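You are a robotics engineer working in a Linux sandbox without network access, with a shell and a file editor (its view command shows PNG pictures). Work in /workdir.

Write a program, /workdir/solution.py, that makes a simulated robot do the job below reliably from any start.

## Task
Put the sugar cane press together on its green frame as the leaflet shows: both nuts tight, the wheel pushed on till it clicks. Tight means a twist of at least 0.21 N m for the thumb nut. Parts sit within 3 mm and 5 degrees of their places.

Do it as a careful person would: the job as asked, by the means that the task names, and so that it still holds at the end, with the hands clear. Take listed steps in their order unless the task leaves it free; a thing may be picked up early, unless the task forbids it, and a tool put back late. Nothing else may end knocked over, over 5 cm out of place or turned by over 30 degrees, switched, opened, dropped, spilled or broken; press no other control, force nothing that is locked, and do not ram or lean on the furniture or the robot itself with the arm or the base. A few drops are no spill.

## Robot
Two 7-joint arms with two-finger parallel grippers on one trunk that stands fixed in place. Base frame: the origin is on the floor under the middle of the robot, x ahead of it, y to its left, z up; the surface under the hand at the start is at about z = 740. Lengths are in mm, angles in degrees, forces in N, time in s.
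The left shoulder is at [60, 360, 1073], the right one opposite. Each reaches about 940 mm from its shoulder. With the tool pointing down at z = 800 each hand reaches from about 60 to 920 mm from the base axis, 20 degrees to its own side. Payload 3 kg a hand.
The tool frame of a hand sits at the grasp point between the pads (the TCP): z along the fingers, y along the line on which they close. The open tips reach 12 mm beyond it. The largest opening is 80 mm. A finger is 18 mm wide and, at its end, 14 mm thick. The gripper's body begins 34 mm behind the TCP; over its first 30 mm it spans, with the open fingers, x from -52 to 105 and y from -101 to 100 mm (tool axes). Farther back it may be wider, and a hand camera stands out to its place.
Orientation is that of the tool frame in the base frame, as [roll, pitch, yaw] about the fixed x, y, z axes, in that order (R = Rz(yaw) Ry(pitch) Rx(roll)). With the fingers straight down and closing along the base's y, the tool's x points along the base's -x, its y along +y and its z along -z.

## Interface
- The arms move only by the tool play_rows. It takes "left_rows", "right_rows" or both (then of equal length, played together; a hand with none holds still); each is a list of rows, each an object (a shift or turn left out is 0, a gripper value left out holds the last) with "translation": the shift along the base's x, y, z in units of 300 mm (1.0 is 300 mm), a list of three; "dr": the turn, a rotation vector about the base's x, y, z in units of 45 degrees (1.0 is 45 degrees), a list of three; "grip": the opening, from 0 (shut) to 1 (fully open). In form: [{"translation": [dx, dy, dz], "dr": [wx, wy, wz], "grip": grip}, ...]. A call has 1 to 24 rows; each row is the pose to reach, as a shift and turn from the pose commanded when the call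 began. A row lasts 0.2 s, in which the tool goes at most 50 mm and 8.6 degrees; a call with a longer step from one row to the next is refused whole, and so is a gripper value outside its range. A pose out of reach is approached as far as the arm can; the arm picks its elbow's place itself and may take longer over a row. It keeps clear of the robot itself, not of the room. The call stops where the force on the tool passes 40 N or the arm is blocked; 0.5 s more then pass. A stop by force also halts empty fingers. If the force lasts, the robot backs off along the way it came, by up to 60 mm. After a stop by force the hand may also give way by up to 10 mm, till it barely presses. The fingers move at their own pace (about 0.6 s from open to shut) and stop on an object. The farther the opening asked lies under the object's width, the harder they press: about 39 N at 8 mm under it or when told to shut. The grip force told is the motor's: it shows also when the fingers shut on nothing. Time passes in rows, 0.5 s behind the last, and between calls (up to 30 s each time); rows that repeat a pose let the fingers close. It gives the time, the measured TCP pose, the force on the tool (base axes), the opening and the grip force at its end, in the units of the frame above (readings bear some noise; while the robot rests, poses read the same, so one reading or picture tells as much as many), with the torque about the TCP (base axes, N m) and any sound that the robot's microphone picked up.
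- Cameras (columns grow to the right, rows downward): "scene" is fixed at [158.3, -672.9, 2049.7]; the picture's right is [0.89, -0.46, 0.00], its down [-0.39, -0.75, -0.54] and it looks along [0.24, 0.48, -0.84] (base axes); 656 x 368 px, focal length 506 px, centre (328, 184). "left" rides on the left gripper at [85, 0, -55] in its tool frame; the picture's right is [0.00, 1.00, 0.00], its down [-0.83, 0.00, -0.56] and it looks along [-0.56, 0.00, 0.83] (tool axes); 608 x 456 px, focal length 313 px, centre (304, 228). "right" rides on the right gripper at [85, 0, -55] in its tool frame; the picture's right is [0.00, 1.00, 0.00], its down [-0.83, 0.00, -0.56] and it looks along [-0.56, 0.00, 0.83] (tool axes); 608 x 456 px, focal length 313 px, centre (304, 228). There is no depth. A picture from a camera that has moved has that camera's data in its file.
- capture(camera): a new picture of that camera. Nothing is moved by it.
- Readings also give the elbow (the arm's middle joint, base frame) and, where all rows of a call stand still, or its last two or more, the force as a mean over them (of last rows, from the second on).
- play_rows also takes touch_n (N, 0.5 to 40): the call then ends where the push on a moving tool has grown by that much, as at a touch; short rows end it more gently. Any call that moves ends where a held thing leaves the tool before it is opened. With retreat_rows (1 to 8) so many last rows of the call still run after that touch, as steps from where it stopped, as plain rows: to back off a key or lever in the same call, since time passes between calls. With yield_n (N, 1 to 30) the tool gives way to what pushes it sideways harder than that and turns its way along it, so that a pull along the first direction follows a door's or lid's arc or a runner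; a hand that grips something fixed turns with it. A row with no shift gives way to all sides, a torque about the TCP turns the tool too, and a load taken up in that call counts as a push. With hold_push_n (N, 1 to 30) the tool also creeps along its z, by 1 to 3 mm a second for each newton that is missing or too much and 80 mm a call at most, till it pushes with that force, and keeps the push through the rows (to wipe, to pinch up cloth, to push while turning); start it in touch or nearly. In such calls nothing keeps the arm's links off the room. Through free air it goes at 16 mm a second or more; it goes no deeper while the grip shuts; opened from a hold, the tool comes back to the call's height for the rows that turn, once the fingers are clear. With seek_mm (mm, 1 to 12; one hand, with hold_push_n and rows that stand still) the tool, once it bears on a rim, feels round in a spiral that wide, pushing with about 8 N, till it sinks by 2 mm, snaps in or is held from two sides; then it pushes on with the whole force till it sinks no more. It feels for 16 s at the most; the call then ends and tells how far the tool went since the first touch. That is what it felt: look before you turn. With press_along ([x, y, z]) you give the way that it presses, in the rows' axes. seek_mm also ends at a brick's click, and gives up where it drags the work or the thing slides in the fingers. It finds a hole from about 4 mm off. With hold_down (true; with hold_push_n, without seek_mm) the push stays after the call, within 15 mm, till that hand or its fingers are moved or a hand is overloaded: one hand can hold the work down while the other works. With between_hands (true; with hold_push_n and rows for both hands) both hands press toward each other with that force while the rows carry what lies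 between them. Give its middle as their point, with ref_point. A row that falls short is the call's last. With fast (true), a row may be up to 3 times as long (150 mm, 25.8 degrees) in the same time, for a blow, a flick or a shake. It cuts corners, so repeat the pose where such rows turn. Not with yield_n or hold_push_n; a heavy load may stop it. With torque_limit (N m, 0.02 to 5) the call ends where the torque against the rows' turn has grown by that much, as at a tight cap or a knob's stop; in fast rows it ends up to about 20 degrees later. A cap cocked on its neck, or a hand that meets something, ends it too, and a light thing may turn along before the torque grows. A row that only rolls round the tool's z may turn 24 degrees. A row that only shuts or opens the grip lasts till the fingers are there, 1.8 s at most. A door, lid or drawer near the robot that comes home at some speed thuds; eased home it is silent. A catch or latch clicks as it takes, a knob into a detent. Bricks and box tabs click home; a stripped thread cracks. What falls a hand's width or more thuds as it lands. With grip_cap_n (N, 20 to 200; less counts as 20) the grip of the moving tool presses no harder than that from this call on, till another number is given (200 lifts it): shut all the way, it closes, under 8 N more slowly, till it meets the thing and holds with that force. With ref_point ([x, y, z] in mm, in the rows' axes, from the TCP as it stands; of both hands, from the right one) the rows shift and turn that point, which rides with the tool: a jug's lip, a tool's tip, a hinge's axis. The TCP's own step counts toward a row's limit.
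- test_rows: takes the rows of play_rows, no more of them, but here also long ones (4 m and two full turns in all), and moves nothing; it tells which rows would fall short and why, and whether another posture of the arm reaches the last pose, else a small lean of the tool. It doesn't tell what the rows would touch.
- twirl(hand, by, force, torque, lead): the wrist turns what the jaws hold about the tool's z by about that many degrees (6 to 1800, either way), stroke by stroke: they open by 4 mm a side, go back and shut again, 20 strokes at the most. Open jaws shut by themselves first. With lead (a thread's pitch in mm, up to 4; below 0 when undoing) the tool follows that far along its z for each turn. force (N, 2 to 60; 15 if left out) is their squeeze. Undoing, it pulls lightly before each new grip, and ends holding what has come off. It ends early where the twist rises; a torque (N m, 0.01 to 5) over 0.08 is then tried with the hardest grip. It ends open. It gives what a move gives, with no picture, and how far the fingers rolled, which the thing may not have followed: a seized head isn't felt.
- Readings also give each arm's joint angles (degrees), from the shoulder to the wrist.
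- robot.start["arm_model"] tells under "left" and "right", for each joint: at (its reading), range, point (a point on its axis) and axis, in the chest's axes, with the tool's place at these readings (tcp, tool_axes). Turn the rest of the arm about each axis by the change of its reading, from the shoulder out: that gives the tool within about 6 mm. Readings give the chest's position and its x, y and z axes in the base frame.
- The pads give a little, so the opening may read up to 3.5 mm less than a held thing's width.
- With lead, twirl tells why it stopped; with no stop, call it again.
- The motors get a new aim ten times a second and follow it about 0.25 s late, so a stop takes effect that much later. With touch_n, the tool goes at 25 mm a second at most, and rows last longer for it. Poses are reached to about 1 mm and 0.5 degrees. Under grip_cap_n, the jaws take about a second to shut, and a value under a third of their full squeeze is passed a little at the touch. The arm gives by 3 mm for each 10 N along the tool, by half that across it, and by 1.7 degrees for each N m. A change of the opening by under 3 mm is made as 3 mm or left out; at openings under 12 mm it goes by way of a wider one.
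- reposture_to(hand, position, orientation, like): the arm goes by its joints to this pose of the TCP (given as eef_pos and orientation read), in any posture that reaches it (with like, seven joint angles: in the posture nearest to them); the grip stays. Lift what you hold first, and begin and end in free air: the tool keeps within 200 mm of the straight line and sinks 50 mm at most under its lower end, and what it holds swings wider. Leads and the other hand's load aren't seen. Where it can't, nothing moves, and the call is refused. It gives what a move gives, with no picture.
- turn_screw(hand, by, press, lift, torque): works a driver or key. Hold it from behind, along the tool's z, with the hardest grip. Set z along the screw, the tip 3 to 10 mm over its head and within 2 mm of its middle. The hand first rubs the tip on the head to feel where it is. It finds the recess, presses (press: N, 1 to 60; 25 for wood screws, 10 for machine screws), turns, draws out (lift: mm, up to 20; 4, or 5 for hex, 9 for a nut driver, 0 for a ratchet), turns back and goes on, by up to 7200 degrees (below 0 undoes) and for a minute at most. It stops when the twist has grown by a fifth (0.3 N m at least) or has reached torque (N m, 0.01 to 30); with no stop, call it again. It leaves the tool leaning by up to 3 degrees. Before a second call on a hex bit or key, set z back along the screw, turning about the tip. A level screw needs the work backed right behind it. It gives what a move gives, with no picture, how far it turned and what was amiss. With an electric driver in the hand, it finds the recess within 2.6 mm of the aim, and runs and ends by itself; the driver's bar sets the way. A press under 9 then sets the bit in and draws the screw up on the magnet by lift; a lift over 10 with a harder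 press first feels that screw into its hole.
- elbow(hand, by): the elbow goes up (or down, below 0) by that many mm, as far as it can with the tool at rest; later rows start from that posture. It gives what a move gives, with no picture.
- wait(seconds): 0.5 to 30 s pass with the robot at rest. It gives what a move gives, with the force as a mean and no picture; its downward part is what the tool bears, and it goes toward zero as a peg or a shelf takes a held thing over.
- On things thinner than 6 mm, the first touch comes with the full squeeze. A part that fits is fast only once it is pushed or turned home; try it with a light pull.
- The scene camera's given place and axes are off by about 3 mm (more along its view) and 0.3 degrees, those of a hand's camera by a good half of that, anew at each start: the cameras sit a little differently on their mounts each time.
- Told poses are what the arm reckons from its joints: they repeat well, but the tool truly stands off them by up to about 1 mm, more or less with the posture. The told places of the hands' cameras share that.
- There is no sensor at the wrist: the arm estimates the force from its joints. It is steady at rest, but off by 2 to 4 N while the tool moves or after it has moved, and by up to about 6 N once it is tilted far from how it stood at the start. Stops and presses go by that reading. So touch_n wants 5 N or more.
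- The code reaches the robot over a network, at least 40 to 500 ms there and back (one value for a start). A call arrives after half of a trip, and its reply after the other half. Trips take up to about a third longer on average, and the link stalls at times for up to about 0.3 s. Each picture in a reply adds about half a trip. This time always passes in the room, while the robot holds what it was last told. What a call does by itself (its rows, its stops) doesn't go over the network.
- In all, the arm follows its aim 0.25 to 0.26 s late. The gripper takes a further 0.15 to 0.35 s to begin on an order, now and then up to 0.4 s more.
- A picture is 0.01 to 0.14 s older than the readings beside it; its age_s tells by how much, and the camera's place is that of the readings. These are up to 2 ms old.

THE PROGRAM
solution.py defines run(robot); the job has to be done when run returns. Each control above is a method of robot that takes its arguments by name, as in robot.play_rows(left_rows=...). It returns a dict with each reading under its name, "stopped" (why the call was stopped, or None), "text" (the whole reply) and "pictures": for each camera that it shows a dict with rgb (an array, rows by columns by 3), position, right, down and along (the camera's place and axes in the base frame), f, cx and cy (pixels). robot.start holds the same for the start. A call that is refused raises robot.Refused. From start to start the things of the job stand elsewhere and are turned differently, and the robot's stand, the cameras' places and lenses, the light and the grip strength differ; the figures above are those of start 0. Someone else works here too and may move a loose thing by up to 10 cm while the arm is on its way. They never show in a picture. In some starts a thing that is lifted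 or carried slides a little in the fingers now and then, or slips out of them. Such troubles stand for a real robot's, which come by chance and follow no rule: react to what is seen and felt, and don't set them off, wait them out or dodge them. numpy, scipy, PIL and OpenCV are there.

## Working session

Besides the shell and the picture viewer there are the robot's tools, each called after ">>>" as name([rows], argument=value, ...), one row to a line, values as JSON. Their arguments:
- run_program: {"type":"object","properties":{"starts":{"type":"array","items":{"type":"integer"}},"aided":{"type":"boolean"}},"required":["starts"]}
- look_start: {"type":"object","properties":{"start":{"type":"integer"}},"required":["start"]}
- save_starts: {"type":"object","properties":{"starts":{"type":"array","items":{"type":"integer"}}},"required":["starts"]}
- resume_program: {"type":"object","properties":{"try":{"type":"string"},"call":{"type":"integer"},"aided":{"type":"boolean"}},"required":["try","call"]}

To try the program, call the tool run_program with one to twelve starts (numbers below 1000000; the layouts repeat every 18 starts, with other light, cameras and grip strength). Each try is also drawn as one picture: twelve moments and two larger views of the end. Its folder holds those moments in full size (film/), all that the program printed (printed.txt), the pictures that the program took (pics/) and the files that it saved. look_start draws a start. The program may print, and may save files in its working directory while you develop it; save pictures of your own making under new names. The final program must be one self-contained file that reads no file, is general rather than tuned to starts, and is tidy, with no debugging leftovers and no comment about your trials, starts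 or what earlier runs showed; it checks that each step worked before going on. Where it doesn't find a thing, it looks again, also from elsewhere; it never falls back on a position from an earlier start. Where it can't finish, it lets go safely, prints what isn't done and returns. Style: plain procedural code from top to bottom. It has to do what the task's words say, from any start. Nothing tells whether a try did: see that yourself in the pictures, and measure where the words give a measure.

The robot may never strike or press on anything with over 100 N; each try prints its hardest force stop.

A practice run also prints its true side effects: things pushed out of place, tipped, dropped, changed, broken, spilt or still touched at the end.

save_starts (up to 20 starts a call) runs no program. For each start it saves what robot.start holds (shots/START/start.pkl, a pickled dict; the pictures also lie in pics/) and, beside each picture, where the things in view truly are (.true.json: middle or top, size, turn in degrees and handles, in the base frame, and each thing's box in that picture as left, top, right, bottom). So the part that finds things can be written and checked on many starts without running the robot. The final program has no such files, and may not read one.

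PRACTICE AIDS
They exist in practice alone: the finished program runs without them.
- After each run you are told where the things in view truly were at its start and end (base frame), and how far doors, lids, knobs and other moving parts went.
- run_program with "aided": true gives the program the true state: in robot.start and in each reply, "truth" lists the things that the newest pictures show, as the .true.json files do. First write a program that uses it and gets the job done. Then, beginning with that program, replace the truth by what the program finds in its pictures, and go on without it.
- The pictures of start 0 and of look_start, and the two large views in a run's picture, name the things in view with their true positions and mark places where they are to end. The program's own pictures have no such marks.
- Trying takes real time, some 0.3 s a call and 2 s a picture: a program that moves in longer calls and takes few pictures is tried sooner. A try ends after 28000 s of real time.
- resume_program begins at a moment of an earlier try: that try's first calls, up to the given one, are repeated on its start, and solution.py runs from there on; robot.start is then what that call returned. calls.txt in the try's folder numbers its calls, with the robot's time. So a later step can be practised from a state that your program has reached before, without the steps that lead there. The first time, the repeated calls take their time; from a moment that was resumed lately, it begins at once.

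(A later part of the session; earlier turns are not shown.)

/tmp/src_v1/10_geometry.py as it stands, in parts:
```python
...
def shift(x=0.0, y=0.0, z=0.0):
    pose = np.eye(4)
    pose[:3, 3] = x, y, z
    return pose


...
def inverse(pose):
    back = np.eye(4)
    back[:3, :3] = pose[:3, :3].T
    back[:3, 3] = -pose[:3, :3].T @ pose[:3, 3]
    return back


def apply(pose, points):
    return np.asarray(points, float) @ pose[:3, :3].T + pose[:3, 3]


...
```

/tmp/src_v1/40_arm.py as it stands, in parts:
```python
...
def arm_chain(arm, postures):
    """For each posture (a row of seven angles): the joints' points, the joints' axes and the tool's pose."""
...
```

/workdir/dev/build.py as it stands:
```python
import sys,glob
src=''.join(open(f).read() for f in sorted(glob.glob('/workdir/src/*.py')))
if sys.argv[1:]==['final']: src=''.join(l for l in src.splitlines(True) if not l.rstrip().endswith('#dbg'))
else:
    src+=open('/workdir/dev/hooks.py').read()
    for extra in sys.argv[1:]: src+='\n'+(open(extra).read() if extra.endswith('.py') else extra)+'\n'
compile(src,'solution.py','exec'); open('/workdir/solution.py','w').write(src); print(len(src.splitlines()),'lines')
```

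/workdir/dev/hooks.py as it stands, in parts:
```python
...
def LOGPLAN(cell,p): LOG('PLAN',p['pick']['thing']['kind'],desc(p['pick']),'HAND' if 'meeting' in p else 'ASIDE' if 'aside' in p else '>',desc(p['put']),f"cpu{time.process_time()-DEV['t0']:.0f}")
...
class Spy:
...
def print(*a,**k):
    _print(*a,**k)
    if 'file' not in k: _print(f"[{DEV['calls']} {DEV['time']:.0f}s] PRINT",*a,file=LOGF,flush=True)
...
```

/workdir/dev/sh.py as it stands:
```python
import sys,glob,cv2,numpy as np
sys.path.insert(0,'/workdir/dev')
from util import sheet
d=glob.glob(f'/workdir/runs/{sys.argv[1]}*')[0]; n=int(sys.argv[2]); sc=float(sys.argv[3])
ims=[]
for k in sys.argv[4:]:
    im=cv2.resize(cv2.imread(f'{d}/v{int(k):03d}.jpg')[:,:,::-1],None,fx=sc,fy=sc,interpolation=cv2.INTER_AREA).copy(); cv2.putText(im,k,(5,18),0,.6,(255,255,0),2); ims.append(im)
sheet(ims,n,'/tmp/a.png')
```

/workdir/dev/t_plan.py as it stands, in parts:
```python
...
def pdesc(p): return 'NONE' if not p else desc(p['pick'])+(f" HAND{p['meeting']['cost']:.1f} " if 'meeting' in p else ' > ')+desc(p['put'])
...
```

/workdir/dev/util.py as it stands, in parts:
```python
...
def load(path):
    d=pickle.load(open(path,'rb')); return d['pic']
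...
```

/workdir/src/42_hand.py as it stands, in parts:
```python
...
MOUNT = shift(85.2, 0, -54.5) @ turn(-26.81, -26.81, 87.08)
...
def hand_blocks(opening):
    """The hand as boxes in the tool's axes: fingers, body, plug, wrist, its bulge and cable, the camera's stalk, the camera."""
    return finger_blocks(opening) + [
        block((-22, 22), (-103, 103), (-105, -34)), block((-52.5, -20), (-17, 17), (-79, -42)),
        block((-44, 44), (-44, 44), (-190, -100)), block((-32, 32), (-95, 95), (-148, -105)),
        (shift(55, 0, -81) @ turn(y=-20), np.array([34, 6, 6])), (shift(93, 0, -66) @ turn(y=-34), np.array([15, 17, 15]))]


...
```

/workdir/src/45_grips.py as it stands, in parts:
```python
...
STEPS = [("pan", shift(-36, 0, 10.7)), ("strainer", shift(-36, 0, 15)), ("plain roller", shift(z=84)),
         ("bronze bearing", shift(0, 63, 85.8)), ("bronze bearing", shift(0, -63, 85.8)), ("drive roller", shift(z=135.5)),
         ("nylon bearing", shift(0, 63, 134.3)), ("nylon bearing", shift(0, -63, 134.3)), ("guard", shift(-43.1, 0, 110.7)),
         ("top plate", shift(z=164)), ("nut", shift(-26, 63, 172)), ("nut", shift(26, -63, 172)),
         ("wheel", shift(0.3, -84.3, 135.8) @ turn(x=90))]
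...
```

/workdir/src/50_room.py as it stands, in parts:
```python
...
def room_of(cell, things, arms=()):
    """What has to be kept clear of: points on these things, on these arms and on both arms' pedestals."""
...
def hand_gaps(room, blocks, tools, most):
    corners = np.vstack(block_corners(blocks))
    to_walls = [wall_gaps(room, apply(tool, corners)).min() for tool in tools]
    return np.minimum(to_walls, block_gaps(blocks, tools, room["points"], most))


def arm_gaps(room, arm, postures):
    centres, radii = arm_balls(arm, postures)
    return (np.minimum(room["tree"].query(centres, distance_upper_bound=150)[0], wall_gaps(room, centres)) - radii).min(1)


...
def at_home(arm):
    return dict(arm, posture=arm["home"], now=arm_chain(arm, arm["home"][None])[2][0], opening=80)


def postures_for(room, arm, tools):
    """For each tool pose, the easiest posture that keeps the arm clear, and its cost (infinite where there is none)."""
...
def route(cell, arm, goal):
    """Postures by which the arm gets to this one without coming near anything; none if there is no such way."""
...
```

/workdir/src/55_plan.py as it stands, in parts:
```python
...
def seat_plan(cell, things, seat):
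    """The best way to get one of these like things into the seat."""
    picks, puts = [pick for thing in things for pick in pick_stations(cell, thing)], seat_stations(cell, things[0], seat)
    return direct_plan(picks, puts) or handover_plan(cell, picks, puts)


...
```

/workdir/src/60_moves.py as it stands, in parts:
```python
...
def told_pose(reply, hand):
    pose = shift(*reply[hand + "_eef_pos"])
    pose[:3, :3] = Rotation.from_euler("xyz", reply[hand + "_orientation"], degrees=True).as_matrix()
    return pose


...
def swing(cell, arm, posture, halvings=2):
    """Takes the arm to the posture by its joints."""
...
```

```bash
cd /workdir && grep -n "" runs/024_start71/log.txt | cut -c1-260 | sed -n '55,84p'; ls runs/024_start71/*.jpg | tr '\n' ' ' | sed 's/runs\/024_start71\///g'; ls runs/024_start71/film; cat dev/hooks.py
```

```text
55:[99 236s]   hold pan [-0. -0.  0.  0. -0. -0.] 0.6 true[-1.2  1.1  1.6] tilt1
56:[99 236s]    frame [ 0.4 -0.3  0.9] [-0.1 -0.1 -0. ] 0.36
57:[101 239s]   hold pan [-0. -0.  0.  0. -0. -0.] 0.6 true[-0.5  0.7  1.1] tilt1
58:[101 239s]    frame [ 0.4 -0.3  0.9] [-0.1 -0.1 -0. ] 0.36
59:[102 242s] short -0.7 [ 0.  -0.  -0.7]
60:[102 242s] fast True
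61:[105 244s]    frame [ 0.5 -0.5  0.9] [-0.2 -0.   0. ] 0.47
62:[105 244s]   seat pan [-0.5 -0.6 -0.1  0.7 -0.1  0.2] 0.64 true[0.3 1.3 1.7] tilt0
63:[105 244s] PLAN strainer l#2 c1.7 o34 b110 t0 > l#2 c4.8 o34 b110 t18 cpu135
64:[110 254s]   again strainer [-0.7  0.6  2.5  0.7  0.2  0. ] 0.64 true[-0.4 -0.6 -1.8] tilt0
65:[110 254s]   again strainer [-0.1  0.   0.2  0.2  0.2  0. ] 0.67 true[-0.3 -0.6 -2. ] tilt0
66:[112 258s]   again strainer [ 1.4 -0.7 -2.2 -0.6  0.1  0.1] 0.76 true[-1.7 -0.1  0.2] tilt0
67:[112 258s]   again strainer [ 0.1 -0.  -0.1 -0.2  0.  -0.1] 0.71 true[-1.8 -0.2  0.3] tilt0
68:[116 264s]   hold strainer [ 0.5 -0.2 -0.5  0.  -0.5  0. ] 0.64 true[-1.5  0.3  0.3] tilt0
69:[127 282s]   hold strainer [-0. -0. -0. -0.  0.  0.] 0.6 true[ 1.3  0.5 -0.2] tilt18
70:[127 282s]    frame [-1.   1.7  1.5] [ 0.1 -0.  -0.1] 0.55
71:[130 290s]   hold strainer [-0. -0. -0. -0. -0. -0.] 0.64 true[1.6 1.3 0.2] tilt18
72:[130 290s]    frame [-1.4  1.7  1.8] [ 0.1 -0.  -0.1] 0.52
73:[132 293s]   hold strainer [ 0. -0.  0. -0.  0.  0.] 0.62 true[0.8 0.8 0.4] tilt18
74:[132 293s]    frame [-1.4  1.7  1.8] [ 0.1 -0.  -0.1] 0.51
75:[134 299s] short -0.7 [ 0.  -0.  -0.7]
76:[136 302s] fast True
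77:[139 304s]    frame [-1.3  1.7  1.4] [ 0.   0.1 -0.2] 0.59
78:[139 304s]   seat strainer [ 0.   0.3 -0.9 -0.2 -0.2  0.4] 0.65 true[-0.1  2.1  2. ] tilt0
79:[139 304s] PLAN plain roller l#2 c2.6 o14 b110 t15 > l#2 c2.3 o14 b110 t0 cpu149
80:[141 309s]  ! reposture_to left {} stopped (left hand): the force on the tool passed its limit at 47 N (the readings are from after the stop); the commanded pose is now the measured one [] F [-0.3, -1.9, -1.9] w 63.0  
81:[141 309s] PRINT Setback: the arm was stopped: stopped (left hand): the force on the tool passed its limit at 47 N (the readings are from after the stop); the commanded pose is now the measured one.
82:[141 309s] PLAN plain roller l#23 c2.8 o9 b110 t21 > l#23 c3.2 o14 b110 t15 cpu151
83:[143 313s]  ! reposture_to left {} stopped (left hand): the force on the tool passed its limit at 48 N (the readings are from after the stop); the commanded pose is now the measured one [] F [-1.2, -0.1, 0.9] w 58.0  
84:[143 313s] PRINT Setback: the arm was stopped: stopped (left hand): the force on the tool passed its limit at 48 N (the readings are from after the stop); the commanded pose is now the measured one.
v016.jpg v018.jpg v022.jpg v030.jpg v035.jpg v039.jpg v041.jpg v045.jpg v051.jpg v056.jpg v059.jpg v061.jpg v065.jpg v071.jpg v076.jpg v080.jpg v082.jpg v086.jpg v092.jpg v094.jpg v097.jpg v099.jpg v101.jpg v105.jpg v110.jpg v112.jpg v116.jpg v127.jpg v130.jpg v132.jpg v139.jpg v163.jpg v165.jpg v169.jpg v173.jpg v175.jpg v178.jpg v183.jpg v187.jpg v189.jpg v193.jpg v201.jpg v203.jpg v206.jpg v211.jpg v215.jpg v217.jpg v221.jpg v228.jpg v230.jpg v233.jpg v239.jpg v243.jpg v245.jpg v249.jpg v256.jpg v258.jpg v261.jpg v263.jpg v268.jpg v272.jpg v274.jpg v278.jpg v287.jpg v289.jpg v291.jpg v293.jpg v295.jpg v297.jpg v299.jpg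 v301.jpg v304.jpg v306.jpg v310.jpg v318.jpg v323.jpg v326.jpg v328.jpg v332.jpg v335.jpg v340.jpg v343.jpg v345.jpg v352.jpg v354.jpg v356.jpg v358.jpg v361.jpg v363.jpg v367.jpg v372.jpg v377.jpg v379.jpg v381.jpg v385.jpg v389.jpg v394.jpg v397.jpg v399.jpg v405.jpg v407.jpg v409.jpg v411.jpg v414.jpg v416.jpg v420.jpg v424.jpg v429.jpg v432.jpg v434.jpg v438.jpg v439.jpg v444.jpg v447.jpg v449.jpg v453.jpg v454.jpg v459.jpg v461.jpg v463.jpg v467.jpg v468.jpg v473.jpg v476.jpg v478.jpg v482.jpg v483.jpg v488.jpg v491.jpg v493.jpg v497.jpg v498.jpg v503.jpg 00_0s.png
01_56s.png
02_99s.png
03_151s.png
04_201s.png
05_278s.png
06_348s.png
07_484s.png
08_620s.png
09_836s.png
10_1173s.png
11_1287s.png


# ---- dev hooks
import pickle, time, traceback, os, re
np.set_printoptions(suppress=True,precision=1,linewidth=200)
DEV=dict(truth={},n=0,calls=0,t0=time.process_time(),time=0)
NAMES={'juice pan':'pan','strainer':'strainer','plain roller':'plain roller','drive roller':'drive roller','bronze bearing':'bronze bearing','nylon bearing':'nylon bearing','finger guard':'guard','top plate':'top plate','thumb nut':'nut','hand wheel':'wheel','roller rest':'rest','guard stand':'stand','leaflet':'leaflet'}
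LOGF=open('log.txt','w')
def LOG(*a): print(f"[{DEV['calls']} {DEV['time']:.0f}s]",*[round(float(x),2) if isinstance(x,(float,np.floating)) else x for x in a],file=LOGF,flush=True)
def LOGCALL(cell,arm,control,arguments,r):
    DEV['time']=r['time_s']; h=arm['hand']
    snd=[l for l in r['text'].split('\n') if 'sound' in l.lower() or 'heard' in l.lower()]
    extra={k:v for k,v in arguments.items() if not k.endswith('_rows') and k not in('position','orientation','like','hand')}
    if r['stopped'] or snd or control not in('play_rows','reposture_to') or 'hold_push_n' in extra:
        LOG(' !',control,h,extra,r['stopped'],snd,'F',r[h+'_force'],'w',r[h+'_gripper_width'], r.get('fingers rolled',''),r[h+'_eef_pos'] if control=='twirl' or 'hold_push_n' in extra else '')
    elif VERBOSE: LOG('  ',control,h,extra,r[h+'_eef_pos'],'F',r[h+'_force'],'w',r[h+'_gripper_width'],np.round(r[h+'_joint angles']))
def LOGLOOK(cell,arm,view): view['id']=DEV['calls']
def truth_of(thing,pose):
    mid=apply(pose,KINDS[thing['kind']]['model']['middle'])
    c=[t for t in DEV.get('now',[]) if NAMES.get(t['name'])==thing['kind']]
    if not c: return ''
    t=min(c,key=lambda t:np.linalg.norm(mid-t['centre'])); return f"true{np.array(t['centre'])-mid} tilt{t['tilt']}"
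def draw(view,items,name):
    im=cv2.resize((255*(view['rgb']/255.)**.7).astype(np.uint8),None,fx=1.5,fy=1.5,interpolation=cv2.INTER_CUBIC)
    for (m,T,others),col in zip(items,[(255,0,255),(0,255,255)]):
        for u,v in (project(view,apply(T,visible_edges(m,T,view,others)[0]))+.5)*1.5-.5: cv2.circle(im,(int(round(u)),int(round(v))),1,col,-1)
    cv2.imwrite(name,im[::-1,::-1,::-1],[cv2.IMWRITE_JPEG_QUALITY,85])
def LOGFIT(cell,tag,thing,pose,share,view,arm=None):
    if tag=='found': return LOG(tag,thing['kind'],pose[:3,3],share)
    if arm: d=inverse(view['tool'])@pose@inverse(arm['hold']); d=np.r_[d[:3,3],turn_vector(d)]
    else: d=np.r_[pose[:3,3]-thing['pose'][:3,3],turn_vector(pose@inverse(thing['pose']))]
    LOG(' ',tag,thing['kind'],d,share,truth_of(thing,pose))
    view.setdefault('items',[]).insert(0,(KINDS[thing['kind']]['model'],pose,[] if arm else neighbours(cell,thing)))
    draw(view,view['items'],f"v{view['id']:03d}.jpg")
    if arm: pickle.dump(dict(view={k:view[k] for k in('tool','pose','f','centre','rgb')},opening=arm['opening'],kind=thing['kind'],hold=arm['hold'],pose=pose,things=[dict(t) for t in cell['things']]),open(f"h{view['id']:03d}.pkl",'wb')) if SAVE else None
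def LOGFRAME(cell,pose,share,view,spot):
    d=pose@inverse(cell['frame']['pose']); LOG('   frame',apply(d,spot)-spot,turn_vector(d).round(2),share)
    view.setdefault('items',[]).append((KINDS['frame']['model'],pose,neighbours(cell,cell['frame']))); draw(view,view['items'],f"v{view['id']:03d}.jpg")
def desc(s): return f"{s['arm']['hand'][0]}#{s['grip']['number']} c{s['cost']:.1f} o{s['opening']-s['grip']['width']:.0f} b{s['back']} t{np.degrees(np.arccos(-s['tool'][2,2].clip(-1,1))):.0f}"
def LOGPLAN(cell,p): LOG('PLAN',p['pick']['thing']['kind'],desc(p['pick']),'HAND' if 'meeting' in p else 'ASIDE' if 'aside' in p else '>',desc(p['put']),f"cpu{time.process_time()-DEV['t0']:.0f}")
def CHECKPOINT(cell,loc):
    pickle.dump(dict(cell={k:v for k,v in cell.items() if k!='robot'},loc={k:v for k,v in loc.items() if k!='cell'}),open(f"c{DEV['calls']:03d}.pkl",'wb'))
def EXTRA(cell,arm): pass
def LOGOFFER(spot,offers): pass
def LOGLOST(cell,arm,thing):
    p=(arm['now']@arm['hold'])[:3,3]; LOG('LOST',thing['kind'],'from pick',p-thing['came_from'][:3,3],'in frame',apply(inverse(cell['frame']['pose']),p))
def LOGRUMMAGE(cell,name,views):
    DEV['t1']=time.process_time()
    pickle.dump(dict(name=name,views=[{k:v[k] for k in('tool','pose','f','centre','rgb','blind','id')} for v in views],known=[{k:t[k] for k in('kind','pose','seated','fallen')} for t in cell['things']],table=cell['table'],lost_at=cell['lost']['pose'][:3,3],truth=DEV.get('all',[]),
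      arms={h:{k:v for k,v in a.items() if k!='load'} for h,a in cell['arms'].items()}),open(f"r{DEV['calls']:03d}.pkl",'wb'))
def LOGFOUND(cell,name,views):
    t=cell['things'][-1]; dt=f"{time.process_time()-DEV['t1']:.0f}s"
    if missing(cell,[name]) and t['kind']!=name: return LOG('RUMMAGE',name,'NONE',dt)
    L=inverse(cell['frame']['pose'])@t['pose']; DEV['now']=DEV.get('all',[])
    LOG('RUMMAGE',name,L[:3,3],'up',L[2,:3],t['merit'],truth_of(t,t['pose']),dt)
    for v in views[:4]: draw(v,[(KINDS[name]['model'],t['pose'],neighbours(cell,t))],f"v{v['id']:03d}.jpg")
class Stop(BaseException): pass
def STOP(cell): raise Stop()
class Spy:
    def __init__(s,robot): s.r=robot; s.start=robot.start; s.Refused=robot.Refused
    def __getattr__(s,name):
        def call(**kw):
            try: r=getattr(s.r,name)(**kw)
            except s.Refused as e:
                LOG(' ! refused',name,str(e)[:60],{k:np.round(v).tolist() if k!='hand' else v for k,v in kw.items() if 'rows' not in k},'at',{h:np.round(DEV['r'][h+'_joint angles']).tolist() for h in HANDS}); raise
            if name!='capture': DEV['r']=r
            DEV['calls']+=1
            if name=='capture' and 'truth' in r:
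                DEV['now']=r['truth']; names={t['name'] for t in r['truth']}; DEV['all']=r['truth']+[t for t in DEV.get('all',[]) if t['name'] not in names]
            return r
        return call
_print=print
def print(*a,**k):
    _print(*a,**k)
    if 'file' not in k: _print(f"[{DEV['calls']} {DEV['time']:.0f}s] PRINT",*a,file=LOGF,flush=True)
VERBOSE=False; SAVE=True
_run=run
def run(robot):
    try: _run(Spy(robot))
    except Stop: pass
    except Exception: traceback.print_exc(file=__import__('sys').stdout)
    LOG('END cpu',time.process_time()-DEV['t0'])
```

View /workdir/runs/024_start71/film.png

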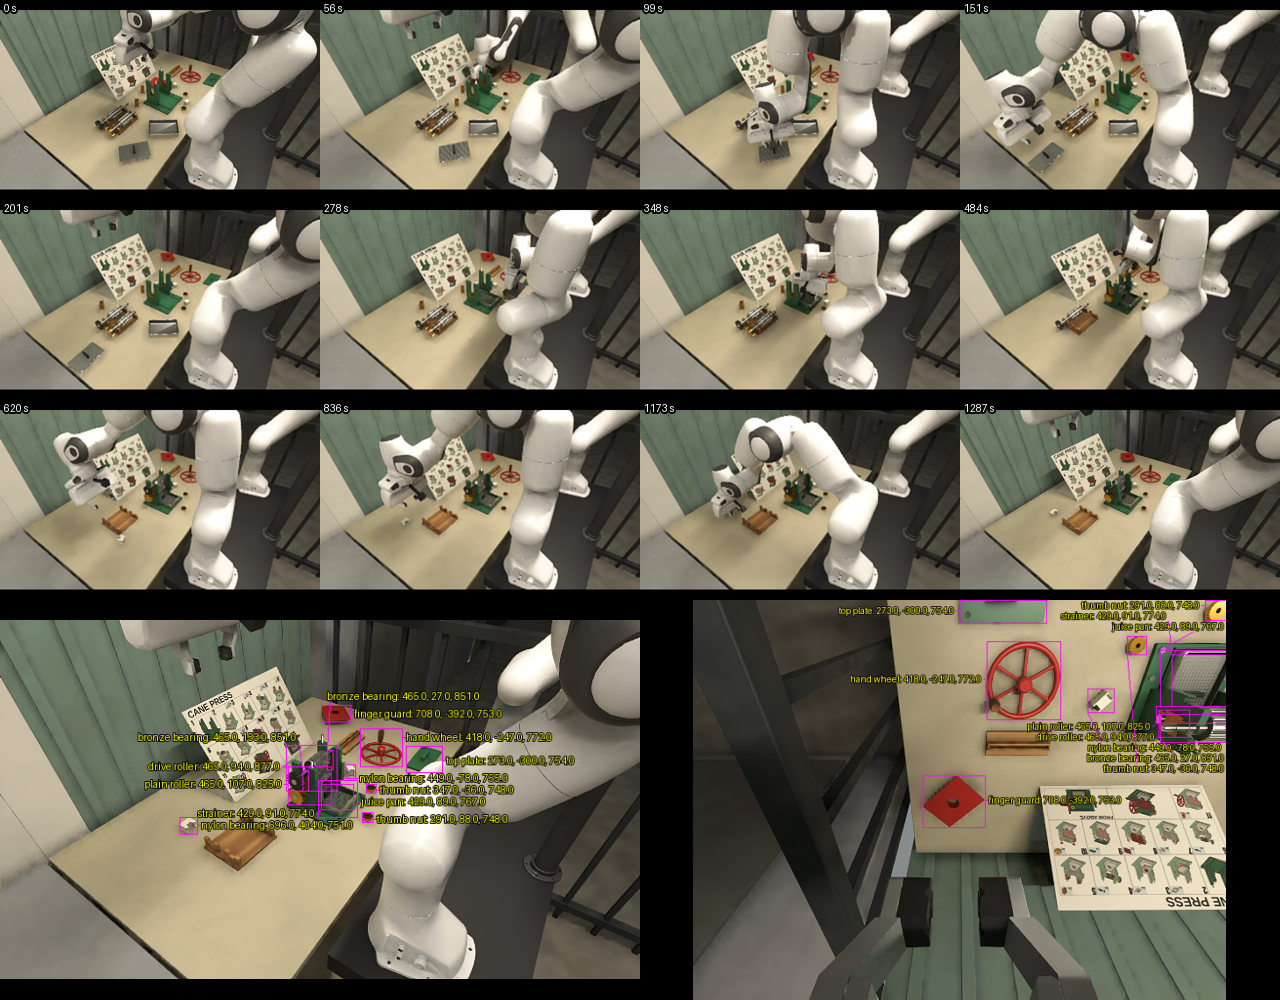

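```bash
cd /workdir && python dev/sh.py 024_start71 2 0.7 132 139 && python - <<'E'
from PIL import Image
a=Image.open('/tmp/a.png'); b=Image.open('/workdir/runs/024_start71/film/06_348s.png'); print(a.size,b.size)
W=max(a.width,b.width); im=Image.new('RGB',(W,a.height+b.height)); im.paste(a,(0,0)); im.paste(b,(0,a.height)); im.save('/tmp/a.png')
E
cat src/42_hand.py src/40_arm.py
```

```text
(1276, 479) (640, 400)


# ---------------------------------------------------------------- the hand, its camera and the room they need

HANDS = ("left", "right")
DOWN = np.diag([-1.0, 1, -1, 1])
MOUNT = shift(85.2, 0, -54.5) @ turn(-26.81, -26.81, 87.08)


def block(xs, ys, zs):
    """A box as its pose and half sizes."""
    return shift(*np.mean([xs, ys, zs], axis=1)), np.abs(np.diff([xs, ys, zs]).ravel()) / 2


def finger_blocks(opening):
    layers = [((-9.2, 9.2), 0, 14.4, (-4, 12.3)), ((-10, 10), 1, 21, (-12, -4)), ((-10.5, 10.5), 1, 28, (-34, -12))]
    return [block(xs, (s * (opening / 2 + inner), s * (opening / 2 + outer)), zs) for xs, inner, outer, zs in layers for s in BOTH]


def hand_blocks(opening):
    """The hand as boxes in the tool's axes: fingers, body, plug, wrist, its bulge and cable, the camera's stalk, the camera."""
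    return finger_blocks(opening) + [
        block((-22, 22), (-103, 103), (-105, -34)), block((-52.5, -20), (-17, 17), (-79, -42)),
        block((-44, 44), (-44, 44), (-190, -100)), block((-32, 32), (-95, 95), (-148, -105)),
        (shift(55, 0, -81) @ turn(y=-20), np.array([34, 6, 6])), (shift(93, 0, -66) @ turn(y=-34), np.array([15, 17, 15]))]


def part_blocks(model, pose):
    """Boxes that enclose a part with this pose."""
    bounds = [(points.min(0), points.max(0)) for points in (model["pieces"] if len(model["pieces"]) < 9 else [model["corners"]])]
    return [(pose @ shift(*(low + high) / 2), (high - low) / 2) for low, high in bounds]


def block_corners(blocks):
    return [apply(pose, box(BOTH, BOTH, BOTH) * half) for pose, half in blocks]


def block_gaps(blocks, poses, points, most):
    """For each pose of the blocks, the gap between them and the nearest of the points (up to a most)."""
    backs, halves = np.array([inverse(pose) for pose, _ in blocks]), np.array([half for _, half in blocks])
    corners, gaps = np.vstack(block_corners(blocks)), []
    low, high = corners.min(0) - most, corners.max(0) + most
    for pose in poses:
        x, y, z = near = inverse(pose)[:3, :3] @ points.T + inverse(pose)[:3, 3:]
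        near = near[:, (z < high[2]) & (z > low[2]) & (x > low[0]) & (x < high[0]) & (y > low[1]) & (y < high[1])]
        beyond = np.abs(backs[:, :3, :3] @ near + backs[:, :3, 3:]) - halves[..., None]
        gaps.append(beyond.max(1).min(initial=most))
    return np.array(gaps)


def arm_balls(arm, postures):
    """Balls that enclose the arm down to the wrist, for each posture: their centres and radii."""
    points, axes, tools = arm_chain(arm, postures)
    shoulder, bend, elbow, wrist = (points[:, j] for j in (1, 2, 3, 5))
    back, side = arm["side"] * axes[:, 4], -arm["side"] * axes[:, 5]
    balls = [((shoulder + bend) / 2, 72), (bend, 80), (elbow + 45 * axes[:, 3], 70), (elbow - 45 * axes[:, 3], 70)]
    balls += [(wrist + along * back + across * side, radius)
              for along, across, radius in ((280, 0, 68), (205, 15, 62), (140, 55, 55), (75, 78, 52), (0, 75, 56), (0, 30, 56), (0, -8, 57))]
    balls += [(tools[:, :3, 3] - behind * tools[:, :3, 2], 54) for behind in (195, 245)]
    return np.stack([centre for centre, _ in balls], axis=1), np.array([radius for _, radius in balls])


def pads_shape():
    """The edges of the finger pads that the hand's own camera sees when the fingers are wide open."""
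    lines = [((7.94, 41, 10.59), (7.94, 49, 10.82)), ((7.94, 50.11, 9.75), (7.94, 50.2, -3.25)), ((5.94, 49.15, -4.45), (-8.06, 49.15, -4.45)),
             ((-10.06, 42, -4.18), (-10.06, 48.5, -4.39)), ((-10.06, 40.8, -3.25), (-10.06, 40.8, 1.75))]
    rows = [np.r_[point, unit(ends[1] - ends[0]), 1, 0, 0, 0, 0, -1]
            for s in BOTH for ends in np.array(lines) * (1, s, 1) for point in np.linspace(*ends, 12)]
    return dict(edges=np.array(rows), middle=np.zeros(3), radius=0.0)


def make_view(picture, opening, mount_error):
    """A hand camera's picture, made ready for fitting. The tool's pose comes with it."""
    told = shift(*picture["position"])
    told[:3, :3] = Rotation.from_matrix(np.c_[picture["right"], picture["down"], picture["along"]]).as_matrix()
    tool = told @ inverse(MOUNT)
    view = dict(tool=tool, pose=tool @ mount_error @ MOUNT, f=picture["f"], centre=np.array([picture["cx"], picture["cy"]]) - 0.5,
                rgb=picture["rgb"], tone=cv2.GaussianBlur((255 * (picture["rgb"] / 255) ** 0.7).astype(np.float32), (0, 0), 0.6))
    view["blind"] = silhouette(view, block_corners(finger_blocks(opening)), tool, 2)
    return view


def find_mount_error(pictures):
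    """How far the camera sits off its place on the hand, told from where it sees the open fingers."""
    views = [make_view(picture, 80, np.eye(4)) for picture in pictures]
    views = [dict(view, pose=MOUNT, blind=0 * view["blind"]) for view in views]
    tries = [fit(pads_shape(), shift(*off), views, np.array([5, 5, 5, 0, 0, 0]), (6, 4, 2, 1.5))
             for off in box((-2.5, 0, 2.5), (-2, 0, 2), (-2, 0, 2))]
    pads, share = max(tries, key=lambda entry: entry[1])
    return inverse(pads) if share > 0.5 else np.eye(4)


# ---------------------------------------------------------------- the arms' kinematics

def read_arm(start, hand):
    """The arm's joints in the base frame, at the readings of the start."""
    model, chest = start["arm_model"][hand], shift(*start["chest position"])
    chest[:3, :3] = np.transpose(start["chest axes"])
    tool = shift(*model["tcp"])
    tool[:3, :3] = Rotation.from_matrix(np.transpose(model["tool_axes"])).as_matrix()
    low, high = np.transpose(model["range"])
    return dict(hand=hand, side=1 if hand == "left" else -1, at=np.array(model["at"]), low=low, high=high, points=apply(chest, model["point"]),
                axes=unit(np.array(model["axis"]) @ chest[:3, :3].T), tool=chest @ tool)


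def arm_chain(arm, postures):
    """For each posture (a row of seven angles): the joints' points, the joints' axes and the tool's pose."""
    moved = np.tile(np.eye(4), (len(postures), 1, 1))
    points, axes = np.empty((2, len(postures), 7, 3))
    for j, (point, axis) in enumerate(zip(arm["points"], arm["axes"])):
        points[:, j], axes[:, j] = moved[:, :3, :3] @ point + moved[:, :3, 3], moved[:, :3, :3] @ axis
        angle, spin = np.radians(postures[:, j] - arm["at"][j])[:, None, None], np.zeros((4, 4))
        spin[:3, :3] = np.cross(np.eye(3), axis)
        spin[:3, 3] = np.cross(point, axis)
        moved = moved @ (np.eye(4) + np.sin(angle) * spin + (1 - np.cos(angle)) * spin @ spin)
    return points, axes, moved @ arm["tool"]


def strain(arm, postures):
    """How awkward the postures are (near the joints' ends, elbow swung out), and its slope per degree."""
    half = (arm["high"] - arm["low"]) / 2
    out, swing = (postures - arm["low"]) / half - 1, np.array([0.3, 0, 1, 0, 0.15, 0, 0]) / 90 ** 2
    return (2 * out ** 8 + swing * postures ** 2).sum(1), 16 * out ** 7 / half + 2 * swing * postures


def solve_arm(arm, targets, postures, rounds=30, relax=300.0):
    """From these postures on, finds postures that reach the targets. Gives them, and which of them do reach."""
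    for k in range(rounds + 1):
        points, axes, tools = arm_chain(arm, postures)
        twist = Rotation.from_matrix(targets[:, :3, :3] @ tools[:, :3, :3].transpose(0, 2, 1)).as_rotvec()
        miss = np.c_[targets[:, :3, 3] - tools[:, :3, 3], 200 * twist]
        if k == rounds:
            return postures, np.linalg.norm(miss, axis=1) < 1.5
        rates = np.radians(np.concatenate([np.cross(axes, tools[:, None, :3, 3] - points), 200 * axes], axis=2))
        ease = (-relax * (k < rounds - 4) * strain(arm, postures)[1]).clip(-8, 8)
        rest = miss - np.einsum("nji,nj->ni", rates, ease)
        step = ease + (rates @ np.linalg.solve(rates.transpose(0, 2, 1) @ rates + 0.02 * np.eye(6), rest[..., None]))[..., 0]
        step /= np.maximum(1, np.abs(step).max(1, keepdims=True) / 25)
        postures = (postures + step).clip(arm["low"] + 3, arm["high"] - 3)
```

View /tmp/a.png

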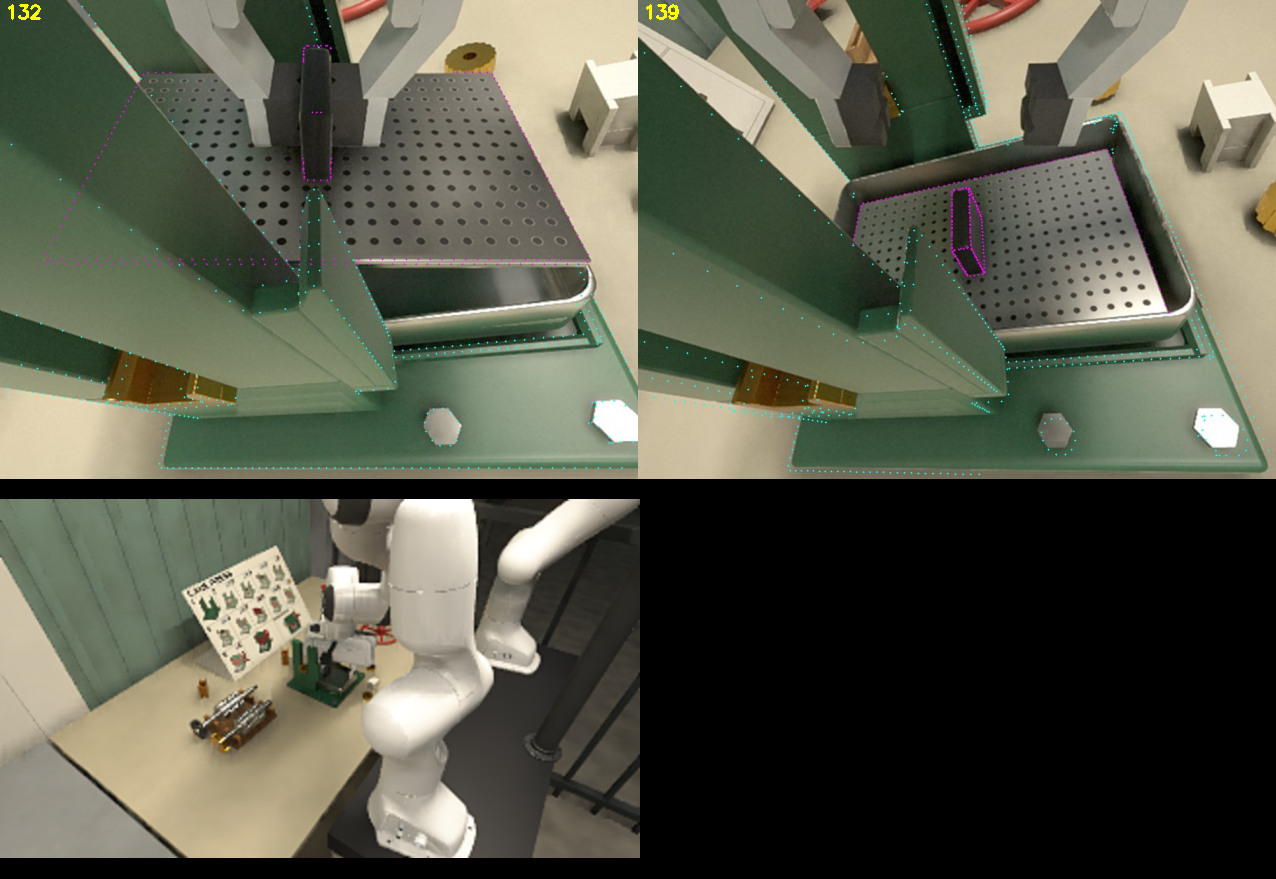

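```bash
cd /workdir && ls runs/024_start71/pics | sed -n '1,400p' | grep -E "13[0-9]|14[0-9]" ; cat dev/t_plan.py | head -40; cat dev/dv2.py; cat dev/why.py; sed -n 1,30p src/65_look.py
```

```text
132_left.json
132_left.png
134_left.json
134_left.png
139_left.json
139_left.png
exec(open('/workdir/dev/dv2.py').read())
def mkcell(i):
    d=load_survey(i); things=[dict(t,seated=False,fallen=False) for t in pickle.load(open(f'/workdir/dev/known{i}.pkl','rb'))]; F=things[0]['pose']; things[0]['seated']=True
    st=dict(d['start'])
    class R: start=st
    global find_mount_error
    find_mount_error=lambda p: np.eye(4)
    cell=set_up(R); cell.update(things=things,frame=things[0]); set_frame(cell,F)
    for a in cell['arms'].values(): a.update(at_home(a))
    return cell
def desc(s):
    return f"{s['arm']['hand'][0]}#{s['grip']['number']} c{s['cost']:.1f} t{np.degrees(np.arccos(-s['tool'][2,2].clip(-1,1))):.0f}"
def pdesc(p): return 'NONE' if not p else desc(p['pick'])+(f" HAND{p['meeting']['cost']:.1f} " if 'meeting' in p else ' > ')+desc(p['put'])
_low=low_route
def low_route(*a):
    r=_low(*a); LOW[0]=bool(r); return r
LOW=[0]
def carry(cell,arm,q0,q1,thing,grip):
    t0=time.time(); arm.update(posture=q0,now=arm_chain(arm,q0[None])[2][0],load=thing,hold=inverse(grip['pose']),opening=grip['width'])
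    qs=route(cell,arm,q1); hold=arm['hold']; arm.update(at_home(arm),load=None)
    if not qs: return 'NOWAY'
    qs=[q0]+qs; path=np.vstack([np.linspace(a,b,10) for a,b in zip(qs,qs[1:])]); T=arm_chain(arm,path)[2]@hold; m=KINDS[thing['kind']]['model']
    h=np.array([apply(t,m['corners'])[:,2].min() for t in T])-cell['table']['z']; ds=np.linalg.norm(np.diff([apply(t,m['middle']) for t in T],axis=0),axis=1)
    return f"{'' if LOW[0] else 'OLD '}n{len(qs)-1} L{ds.sum():.0f} hi{ds[h[1:]>100].sum():.0f} max{h.max():.0f} {time.time()-t0:.0f}s"
def carries(cell,p):
    a,b=p['pick'],p['put']; t=a['thing']
    if 'meeting' not in p: return carry(cell,a['arm'],a['lifted'],b['lifted'],t,a['grip'])
    m=p['meeting']; G=arm_chain(a['arm'],m['give'][None])[2][0]; take=solve_arm(b['arm'],(G@m['between'])[None],m['backed'][None])[0][0]
    return carry(cell,a['arm'],a['lifted'],m['give'],t,a['grip'])+f" @{apply(inverse(cell['frame']['pose']),G[:3,3]).round()} "+carry(cell,b['arm'],take,b['lifted'],t,b['grip'])
if __name__=='__main__':
  for i in map(int,sys.argv[1:]):
    cell=mkcell(i); out=[]; T0=time.time(); F=cell['frame']['pose']
    bad=[t for t in cell['things'] if t['kind'] in PARTS and lies_badly(cell,t)]; T1=time.time()
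    for k,(name,seat) in enumerate(STEPS):
        for t in list(bad):
            p=park_plan(cell,t)
            if p:
                out.append(f"PARK{k} {t['kind'][:6]} {pdesc(p)} {carries(cell,p)}"); bad=[b for b in bad if b is not t]; t['pose']=p['put']['place']
        loose=[t for t in cell['things'] if t['kind']==name and not t.get('seated')]
        p=seat_plan(cell,loose,seat)
import sys,glob,pickle,json,time,os
os.environ['OMP_NUM_THREADS']='1'; os.environ['OPENBLAS_NUM_THREADS']='1'
sys.path.insert(0,'/workdir/dev')
exec(open('/workdir/dev/dv.py').read())
for f in sorted(glob.glob('/workdir/src/*.py')): exec(compile(open(f).read(),f,'exec'))
exec(open('/workdir/dev/truth.py').read())
np.set_printoptions(suppress=True,precision=1,linewidth=170)
def cmp_truth(thing,truth):
    c=[t for t in truth if NAMES.get(t['name'])==thing['kind']]
    if not c: return None
    m=KINDS[thing['kind']]['model']; best=None
    for t in c:
        if thing['kind']=='guard':
            pts=apply(thing['pose'],m['corners']); mid=apply(thing['pose'],m['middle']); e=(np.linalg.norm(mid-t['centre']),abs(np.degrees(np.arccos(np.clip(thing['pose'][2,2],-1,1)))-t['tilt']) if t['tilt']<90 else abs(np.degrees(np.arccos(abs(thing['pose'][2,2])))-90))
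            e=(e[0],min(e[1],abs(np.degrees(np.arccos(np.clip(-thing['pose'][2,2],-1,1)))-t['tilt'])))
        else: e=min((apart(thing['pose']@s,true_pose(t)) for s in KINDS[thing['kind']]['alike']),key=lambda a:a[0]+a[1])
        if thing['kind']=='nut': e=(e[0],0)
        if best is None or e[0]<best[0]: best=e
    return best
exec(open('/workdir/dev/t_plan.py').read().split("if __name__")[0])
def why(cell,t,skews=[np.eye(4)],least=-4):
  what=KINDS[t['kind']]; others=[o for o in cell['things'] if o is not t]; room=room_of(cell,others); rows=[]
  for g in what['grips']+what['spare']*t['fallen']:
   for same in what['alike']:
    for sk in skews:
      tool=t['pose']@sk@same@g['pose']; gaps={}
      if tool[2,2]>.1: continue
      B=hand_blocks(g['openings'][-1][0]); path=[tool@shift(z=-b) for b in (0,20,50)]
      w=wall_gaps(room,apply(tool,np.vstack(block_corners(B)))).min()
      if w<3: gaps['table']=round(w)
      for o in others:
        gp=block_gaps(B,path,apply(o['pose'],KINDS[o['kind']]['model']['skin']),10).min()
        if gp<3: gaps[o['kind'][:6]]=round(gp)
      if min(gaps.values(),default=9)>least:
        res=[]
        for a in cell['arms'].values():
            seeds=np.array([(0,0,0,110,b,70,r) for b in (0,70,-70) for r in (-130,-45,40)],float)
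            q,ok=solve_arm(a,np.repeat(tool[None],len(seeds),0),seeds); ag=arm_gaps(room,a,q)
            res.append(round(ag[ok].max()) if ok.any() else None)
        rows.append((min(min(gaps.values(),default=9),max([r for r in res if r is not None],default=-99)),f"#{g['number']} sk{turn_vector(sk).round()} x{tool[:3,0].round(2)} z{tool[:3,2].round(2)} {gaps} arms{res}"))
  for r in sorted(rows,key=lambda r:-r[0])[:14]: print(r[1])


# ---------------------------------------------------------------- looking at the table

# Things that are told from one another by one search, in the order in which they are looked for.
LOOK_ALIKES = [["leaflet"], ["wheel", "guard"], ["top plate"], ["pan", "strainer"], ["plain roller", "drive roller"],
               ["rest", "stand"], ["bronze bearing", "nut"], ["nylon bearing"]]
# Sets of views that cover the table: how far ahead of the frame, to its sides and over the table they are taken.
SPREADS = [(-40, 245, 430), (-110, 120, 340), (-80, 380, 360), (20, 60, 380)]


def look(cell, arm):
    view = make_view(cell["robot"].capture(camera=arm["hand"])["pictures"][arm["hand"]], arm["opening"], arm["mount_error"])
    arm["now"] = view["tool"]
    LOGLOOK(cell, arm, view)  #dbg
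    return view


def look_down(cell, arm, x, y, distance, lean=0.0, yaw=0.0):
    """A view of this spot of the table, from so far off, leaning toward the robot; none if the arm can't get there."""
    spot = np.array([x, y, cell["table"]["z"]])
    cameras = [turn(z=yaw + other) @ turn(y=34.2 - lean - more) @ DOWN @ MOUNT for more in (0, 15, 30) for other in (0, 40, -40)]
    tools = np.array([shift(*spot - camera[:3, 3]) @ camera @ shift(z=-distance) @ inverse(MOUNT) for camera in cameras])
    room = room_of(cell, cell["things"], [at_home(other_arm(cell, arm))])
    postures, costs = postures_for(room, arm, tools)
    costs += np.where(hand_gaps(room, hand_blocks(80), tools, 30) < 25, np.inf, np.arange(len(tools)) / 2)
    if costs.min() == np.inf:
        return []
    make_way_for(cell, arm)
    travel(cell, arm, postures[costs.argmin()])
```

```bash
cd /workdir && cat > /tmp/t1.py <<'E'
exec(open('/workdir/dev/t_plan.py').read().split("if __name__")[0])
R='/workdir/runs/024_start71/'
h=pickle.load(open(R+'h132.pkl','rb')); r=pickle.load(open(sorted(glob.glob(R+'r*.pkl'))[0],'rb'))
j=json.load(open(R+'pics/139_left.json')); 
told=shift(*j['position']); told[:3,:3]=Rotation.from_matrix(np.c_[j['right'],j['down'],j['along']]).as_matrix(); tool=told@inverse(MOUNT)
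things=h['things']; F=things[0]['pose']
cell=dict(things=things,frame=things[0],table=r['table'],arms={k:dict(a,load=None,failures=[]) for k,a in r['arms'].items()},keep_free=[],fallen=set())
for t in things:
    if t['kind']=='strainer': t['pose']=F@dict(STEPS)['strainer']; t['seated']=True
for a in cell['arms'].values(): a.update(at_home(a))
arm=cell['arms']['left']; room=room_of(cell,things)
q,c=postures_for(room,arm,tool[None]); print(q,c,(inverse(F)@tool).round(2))
arm.update(posture=q[0],now=tool,opening=63)
p=seat_plan(cell,[t for t in things if t['kind']=='plain roller'],dict(STEPS)['plain roller']); print(pdesc(p))
qs=route(cell,arm,p['pick']['backed']); print(len(qs))
B=hand_blocks(63)
for a,b in zip([q[0]]+qs,qs):
    n=3+int(np.abs(a-b).max()/4); print('leg',n,(b-a).round())
    for m in (n,n*6-5):
        T=arm_chain(arm,np.linspace(a,b,m))[2]; print(hand_gaps(room,B,T,35)[:m//2+3].round()); 
    print(apply(inverse(F),T[::6,:3,3])[:5])
E
python /tmp/t1.py
```

```text
[[-19.8  22.7  -8.9 134.8   8.2  23.3 -35.7]] [0.3] [[ -1.   -0.   -0.   34.2]
 [ -0.    1.    0.  524.4]
 [  0.    0.   -1.   65.1]
 [  0.    0.    0.    1. ]]
l#2 c2.6 t15 > l#2 c2.3 t0
2
leg 20 [  4. -43.  25.  28.   8.  -0. -71.]
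[35. 35. 35. 35. 35. 35. 35. 35. 35. 35. 35. 35. 35.]
[35. 35. 35. 35. 35. 35. 35. 35. 35. 35. 35. 35. 35. 35. 35. 35. 35. 35. 35. 35. 35. 35. 35. 34. 35. 35. 35. 35. 35. 35. 35. 35. 35. 35. 35. 35. 35. 35. 35. 35. 35. 35.
 35. 35. 35. 35. 35. 35. 35. 35. 35. 35. 35. 35. 35. 35. 35. 35. 35. 35.]
[[ 34.2 524.4  65.1]
 [ 38.9 509.   76.3]
 [ 42.7 493.7  87.4]
 [ 45.7 478.6  98.5]
 [ 47.9 463.6 109.4]]
leg 7 [ -2.  16.   3.   1.   2. -17.  -2.]
[35. 35. 35. 35. 35. 35.]
[35. 35. 35. 35. 35. 35. 35. 35. 35. 35. 35. 35. 35. 35. 35. 35. 35. 35. 35. 35. 35.]
[[ -0.9 288.  225.6]
 [  0.8 288.4 212.1]
 [  1.7 288.6 198.6]
 [  2.  288.8 185.1]
 [  1.7 288.7 171.8]]
```

```bash
cd /workdir && awk '$1<=139 && /capture/' runs/024_start71/calls.txt | wc -l; ls runs/024_start71/pics | grep json | sed -n 1,60p | tr '\n' ' '
```

```text
36
000_left.json 000_right.json 000_scene.json 003_right.json 006_right.json 008_right.json 012_left.json 014_left.json 019_right.json 022_right.json 027_right.json 037_right.json 043_right.json 048_left.json 051_left.json 056_left.json 063_left.json 069_left.json 073_left.json 076_left.json 080_left.json 087_left.json 093_left.json 098_right.json 100_right.json 105_right.json 111_right.json 114_right.json 117_right.json 119_right.json 122_right.json 126_right.json 132_left.json 134_left.json 139_left.json 151_left.json 154_left.json 157_left.json 164_left.json 191_left.json 193_left.json 198_left.json 202_left.json 204_left.json 208_left.json 213_left.json 217_left.json 220_left.json 224_left.json 232_left.json 234_left.json 238_left.json 243_left.json 247_left.json 249_left.json 254_left.json 261_left.json 263_left.json 266_left.json 273_left.json 
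```

```bash
cd /workdir && sed -i 's/139_left/164_left/' /tmp/t1.py && python /tmp/t1.py
```

```text
[[ 22.3   9.4   9.7 149.8 -62.5  12.5   2.2]] [0.5] [[ -0.    0.9   0.3 -51.5]
 [  1.    0.    0.    0.9]
 [  0.    0.3  -0.9 103.7]
 [  0.    0.    0.    1. ]]
l#2 c2.6 t15 > l#2 c2.3 t0
3
leg 19 [ -5. -14.   9.  16.  42. -11. -66.]
[ 7. 12. 13. 14. 15. 16. 17. 17. 18. 18. 20. 20.]
[ 7.  8.  9. 10. 10. 11. 12. 12. 13. 13. 13. 13. 13. 13. 13. 13. 14. 14. 14. 14. 14. 14. 14. 15. 15. 15. 15. 16. 16. 16. 16. 17. 17. 17. 17. 18. 17. 17. 17. 17. 16. 17.
 17. 17. 16. 16. 17. 17. 18. 18. 18. 18. 17. 18. 18. 19. 19.]
[[-51.6   0.9 103.7]
 [-55.4   0.2 106.3]
 [-59.2  -0.4 108.9]
 [-62.7  -0.8 111.5]
 [-66.   -1.  114.1]]
leg 18 [-35. -33.  -7. -25.  32.  61. -40.]
[28. 21.  9. 16. 19. 35. 35. 35. 35. 35. 35. 35.]
[28. 29. 31. 29. 29. 25. 21. 18. 17. 15. 13. 12.  9.  9. 11. 13. 15. 17. 16. 14. 13. 13. 15. 17. 19. 21. 23. 26. 31. 34. 35. 35. 35. 35. 35. 35. 35. 35. 35. 35. 35. 35.
 35. 35. 35. 35. 35. 35. 35. 35. 35. 35. 35. 35.]
[[-94.8  19.4 144.3]
 [-71.5  34.8 158. ]
 [-50.5  51.5 172.6]
 [-31.8  69.1 188.1]
 [-15.6  87.5 204.4]]
leg 17 [ -1.  34.   8.  23.   8. -56.  -6.]
[35. 35. 35. 35. 35. 35. 35. 35. 35. 35. 35.]
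[35. 35. 35. 35. 35. 35. 35. 35. 35. 35. 35. 35. 35. 35. 35. 35. 35. 35. 35. 35. 35. 35. 35. 35. 35. 35. 35. 35. 35. 35. 35. 35. 35. 35. 35. 35. 35. 35. 35. 35. 35. 35.
 35. 35. 35. 35. 35. 35. 35. 35. 35.]
[[ -0.5 287.6 445.6]
 [  9.  288.1 425.9]
 [ 17.3 288.6 406. ]
 [ 24.2 289.  385.9]
 [ 29.7 289.2 365.7]]
```

```bash
cd /workdir && cat > /tmp/res1.py <<'E'
def run(robot):
    import glob
    R='/workdir/runs/024_start71/'
    h=pickle.load(open(R+'h132.pkl','rb')); r=pickle.load(open(sorted(glob.glob(R+'r*.pkl'))[0],'rb'))
    things=h['things']; F=things[0]['pose']
    cell=dict(robot=Spy(robot),clicks=0,things=things,frame=things[0],table=r['table'],arms={k:dict(a,load=None,failures=[]) for k,a in r['arms'].items()},keep_free=[],fallen=set())
    for t in things:
        if t['kind']=='strainer': t['pose']=F@dict(STEPS)['strainer']; t['seated']=True
    st=robot.start
    for hand,a in cell['arms'].items(): a.update(posture=np.array(st[hand+'_joint angles']),opening=st[hand+'_gripper_width'],now=told_pose(st,hand))
    arm=cell['arms']['left']; room=room_of(cell,things); print(arm['posture'],inverse(F)@arm['now'], inverse(F)@arm_chain(arm,arm['posture'][None])[2][0])
    p=seat_plan(cell,[t for t in things if t['kind']=='plain roller'],dict(STEPS)['plain roller']); LOGPLAN(cell,p)
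    qs=route(cell,arm,p['pick']['backed']); B=hand_blocks(63); q0=arm['posture']
    pickle.dump((q0,qs),open('q.pkl','wb'))
    for a,b in zip([q0]+qs,qs):
        n=3+int(np.abs(a-b).max()/4); print('leg',n,(b-a).round())
        for m in (n,n*4-3):
            Q=np.linspace(a,b,m); T=arm_chain(arm,Q)[2]; print(hand_gaps(room,B,T,35)[:m//2+3].round(),arm_gaps(room,arm,Q)[:m//2+3].round())
    try:
        for q in qs: swing(cell,arm,q); print('reached',arm['posture'],q)
    except Setback as e: print(e,arm['posture'],inverse(F)@arm['now'])
    robot.capture(camera='scene'); robot.capture(camera='left')
E
python dev/build.py /tmp/res1.py
```

```text
2007 lines
```

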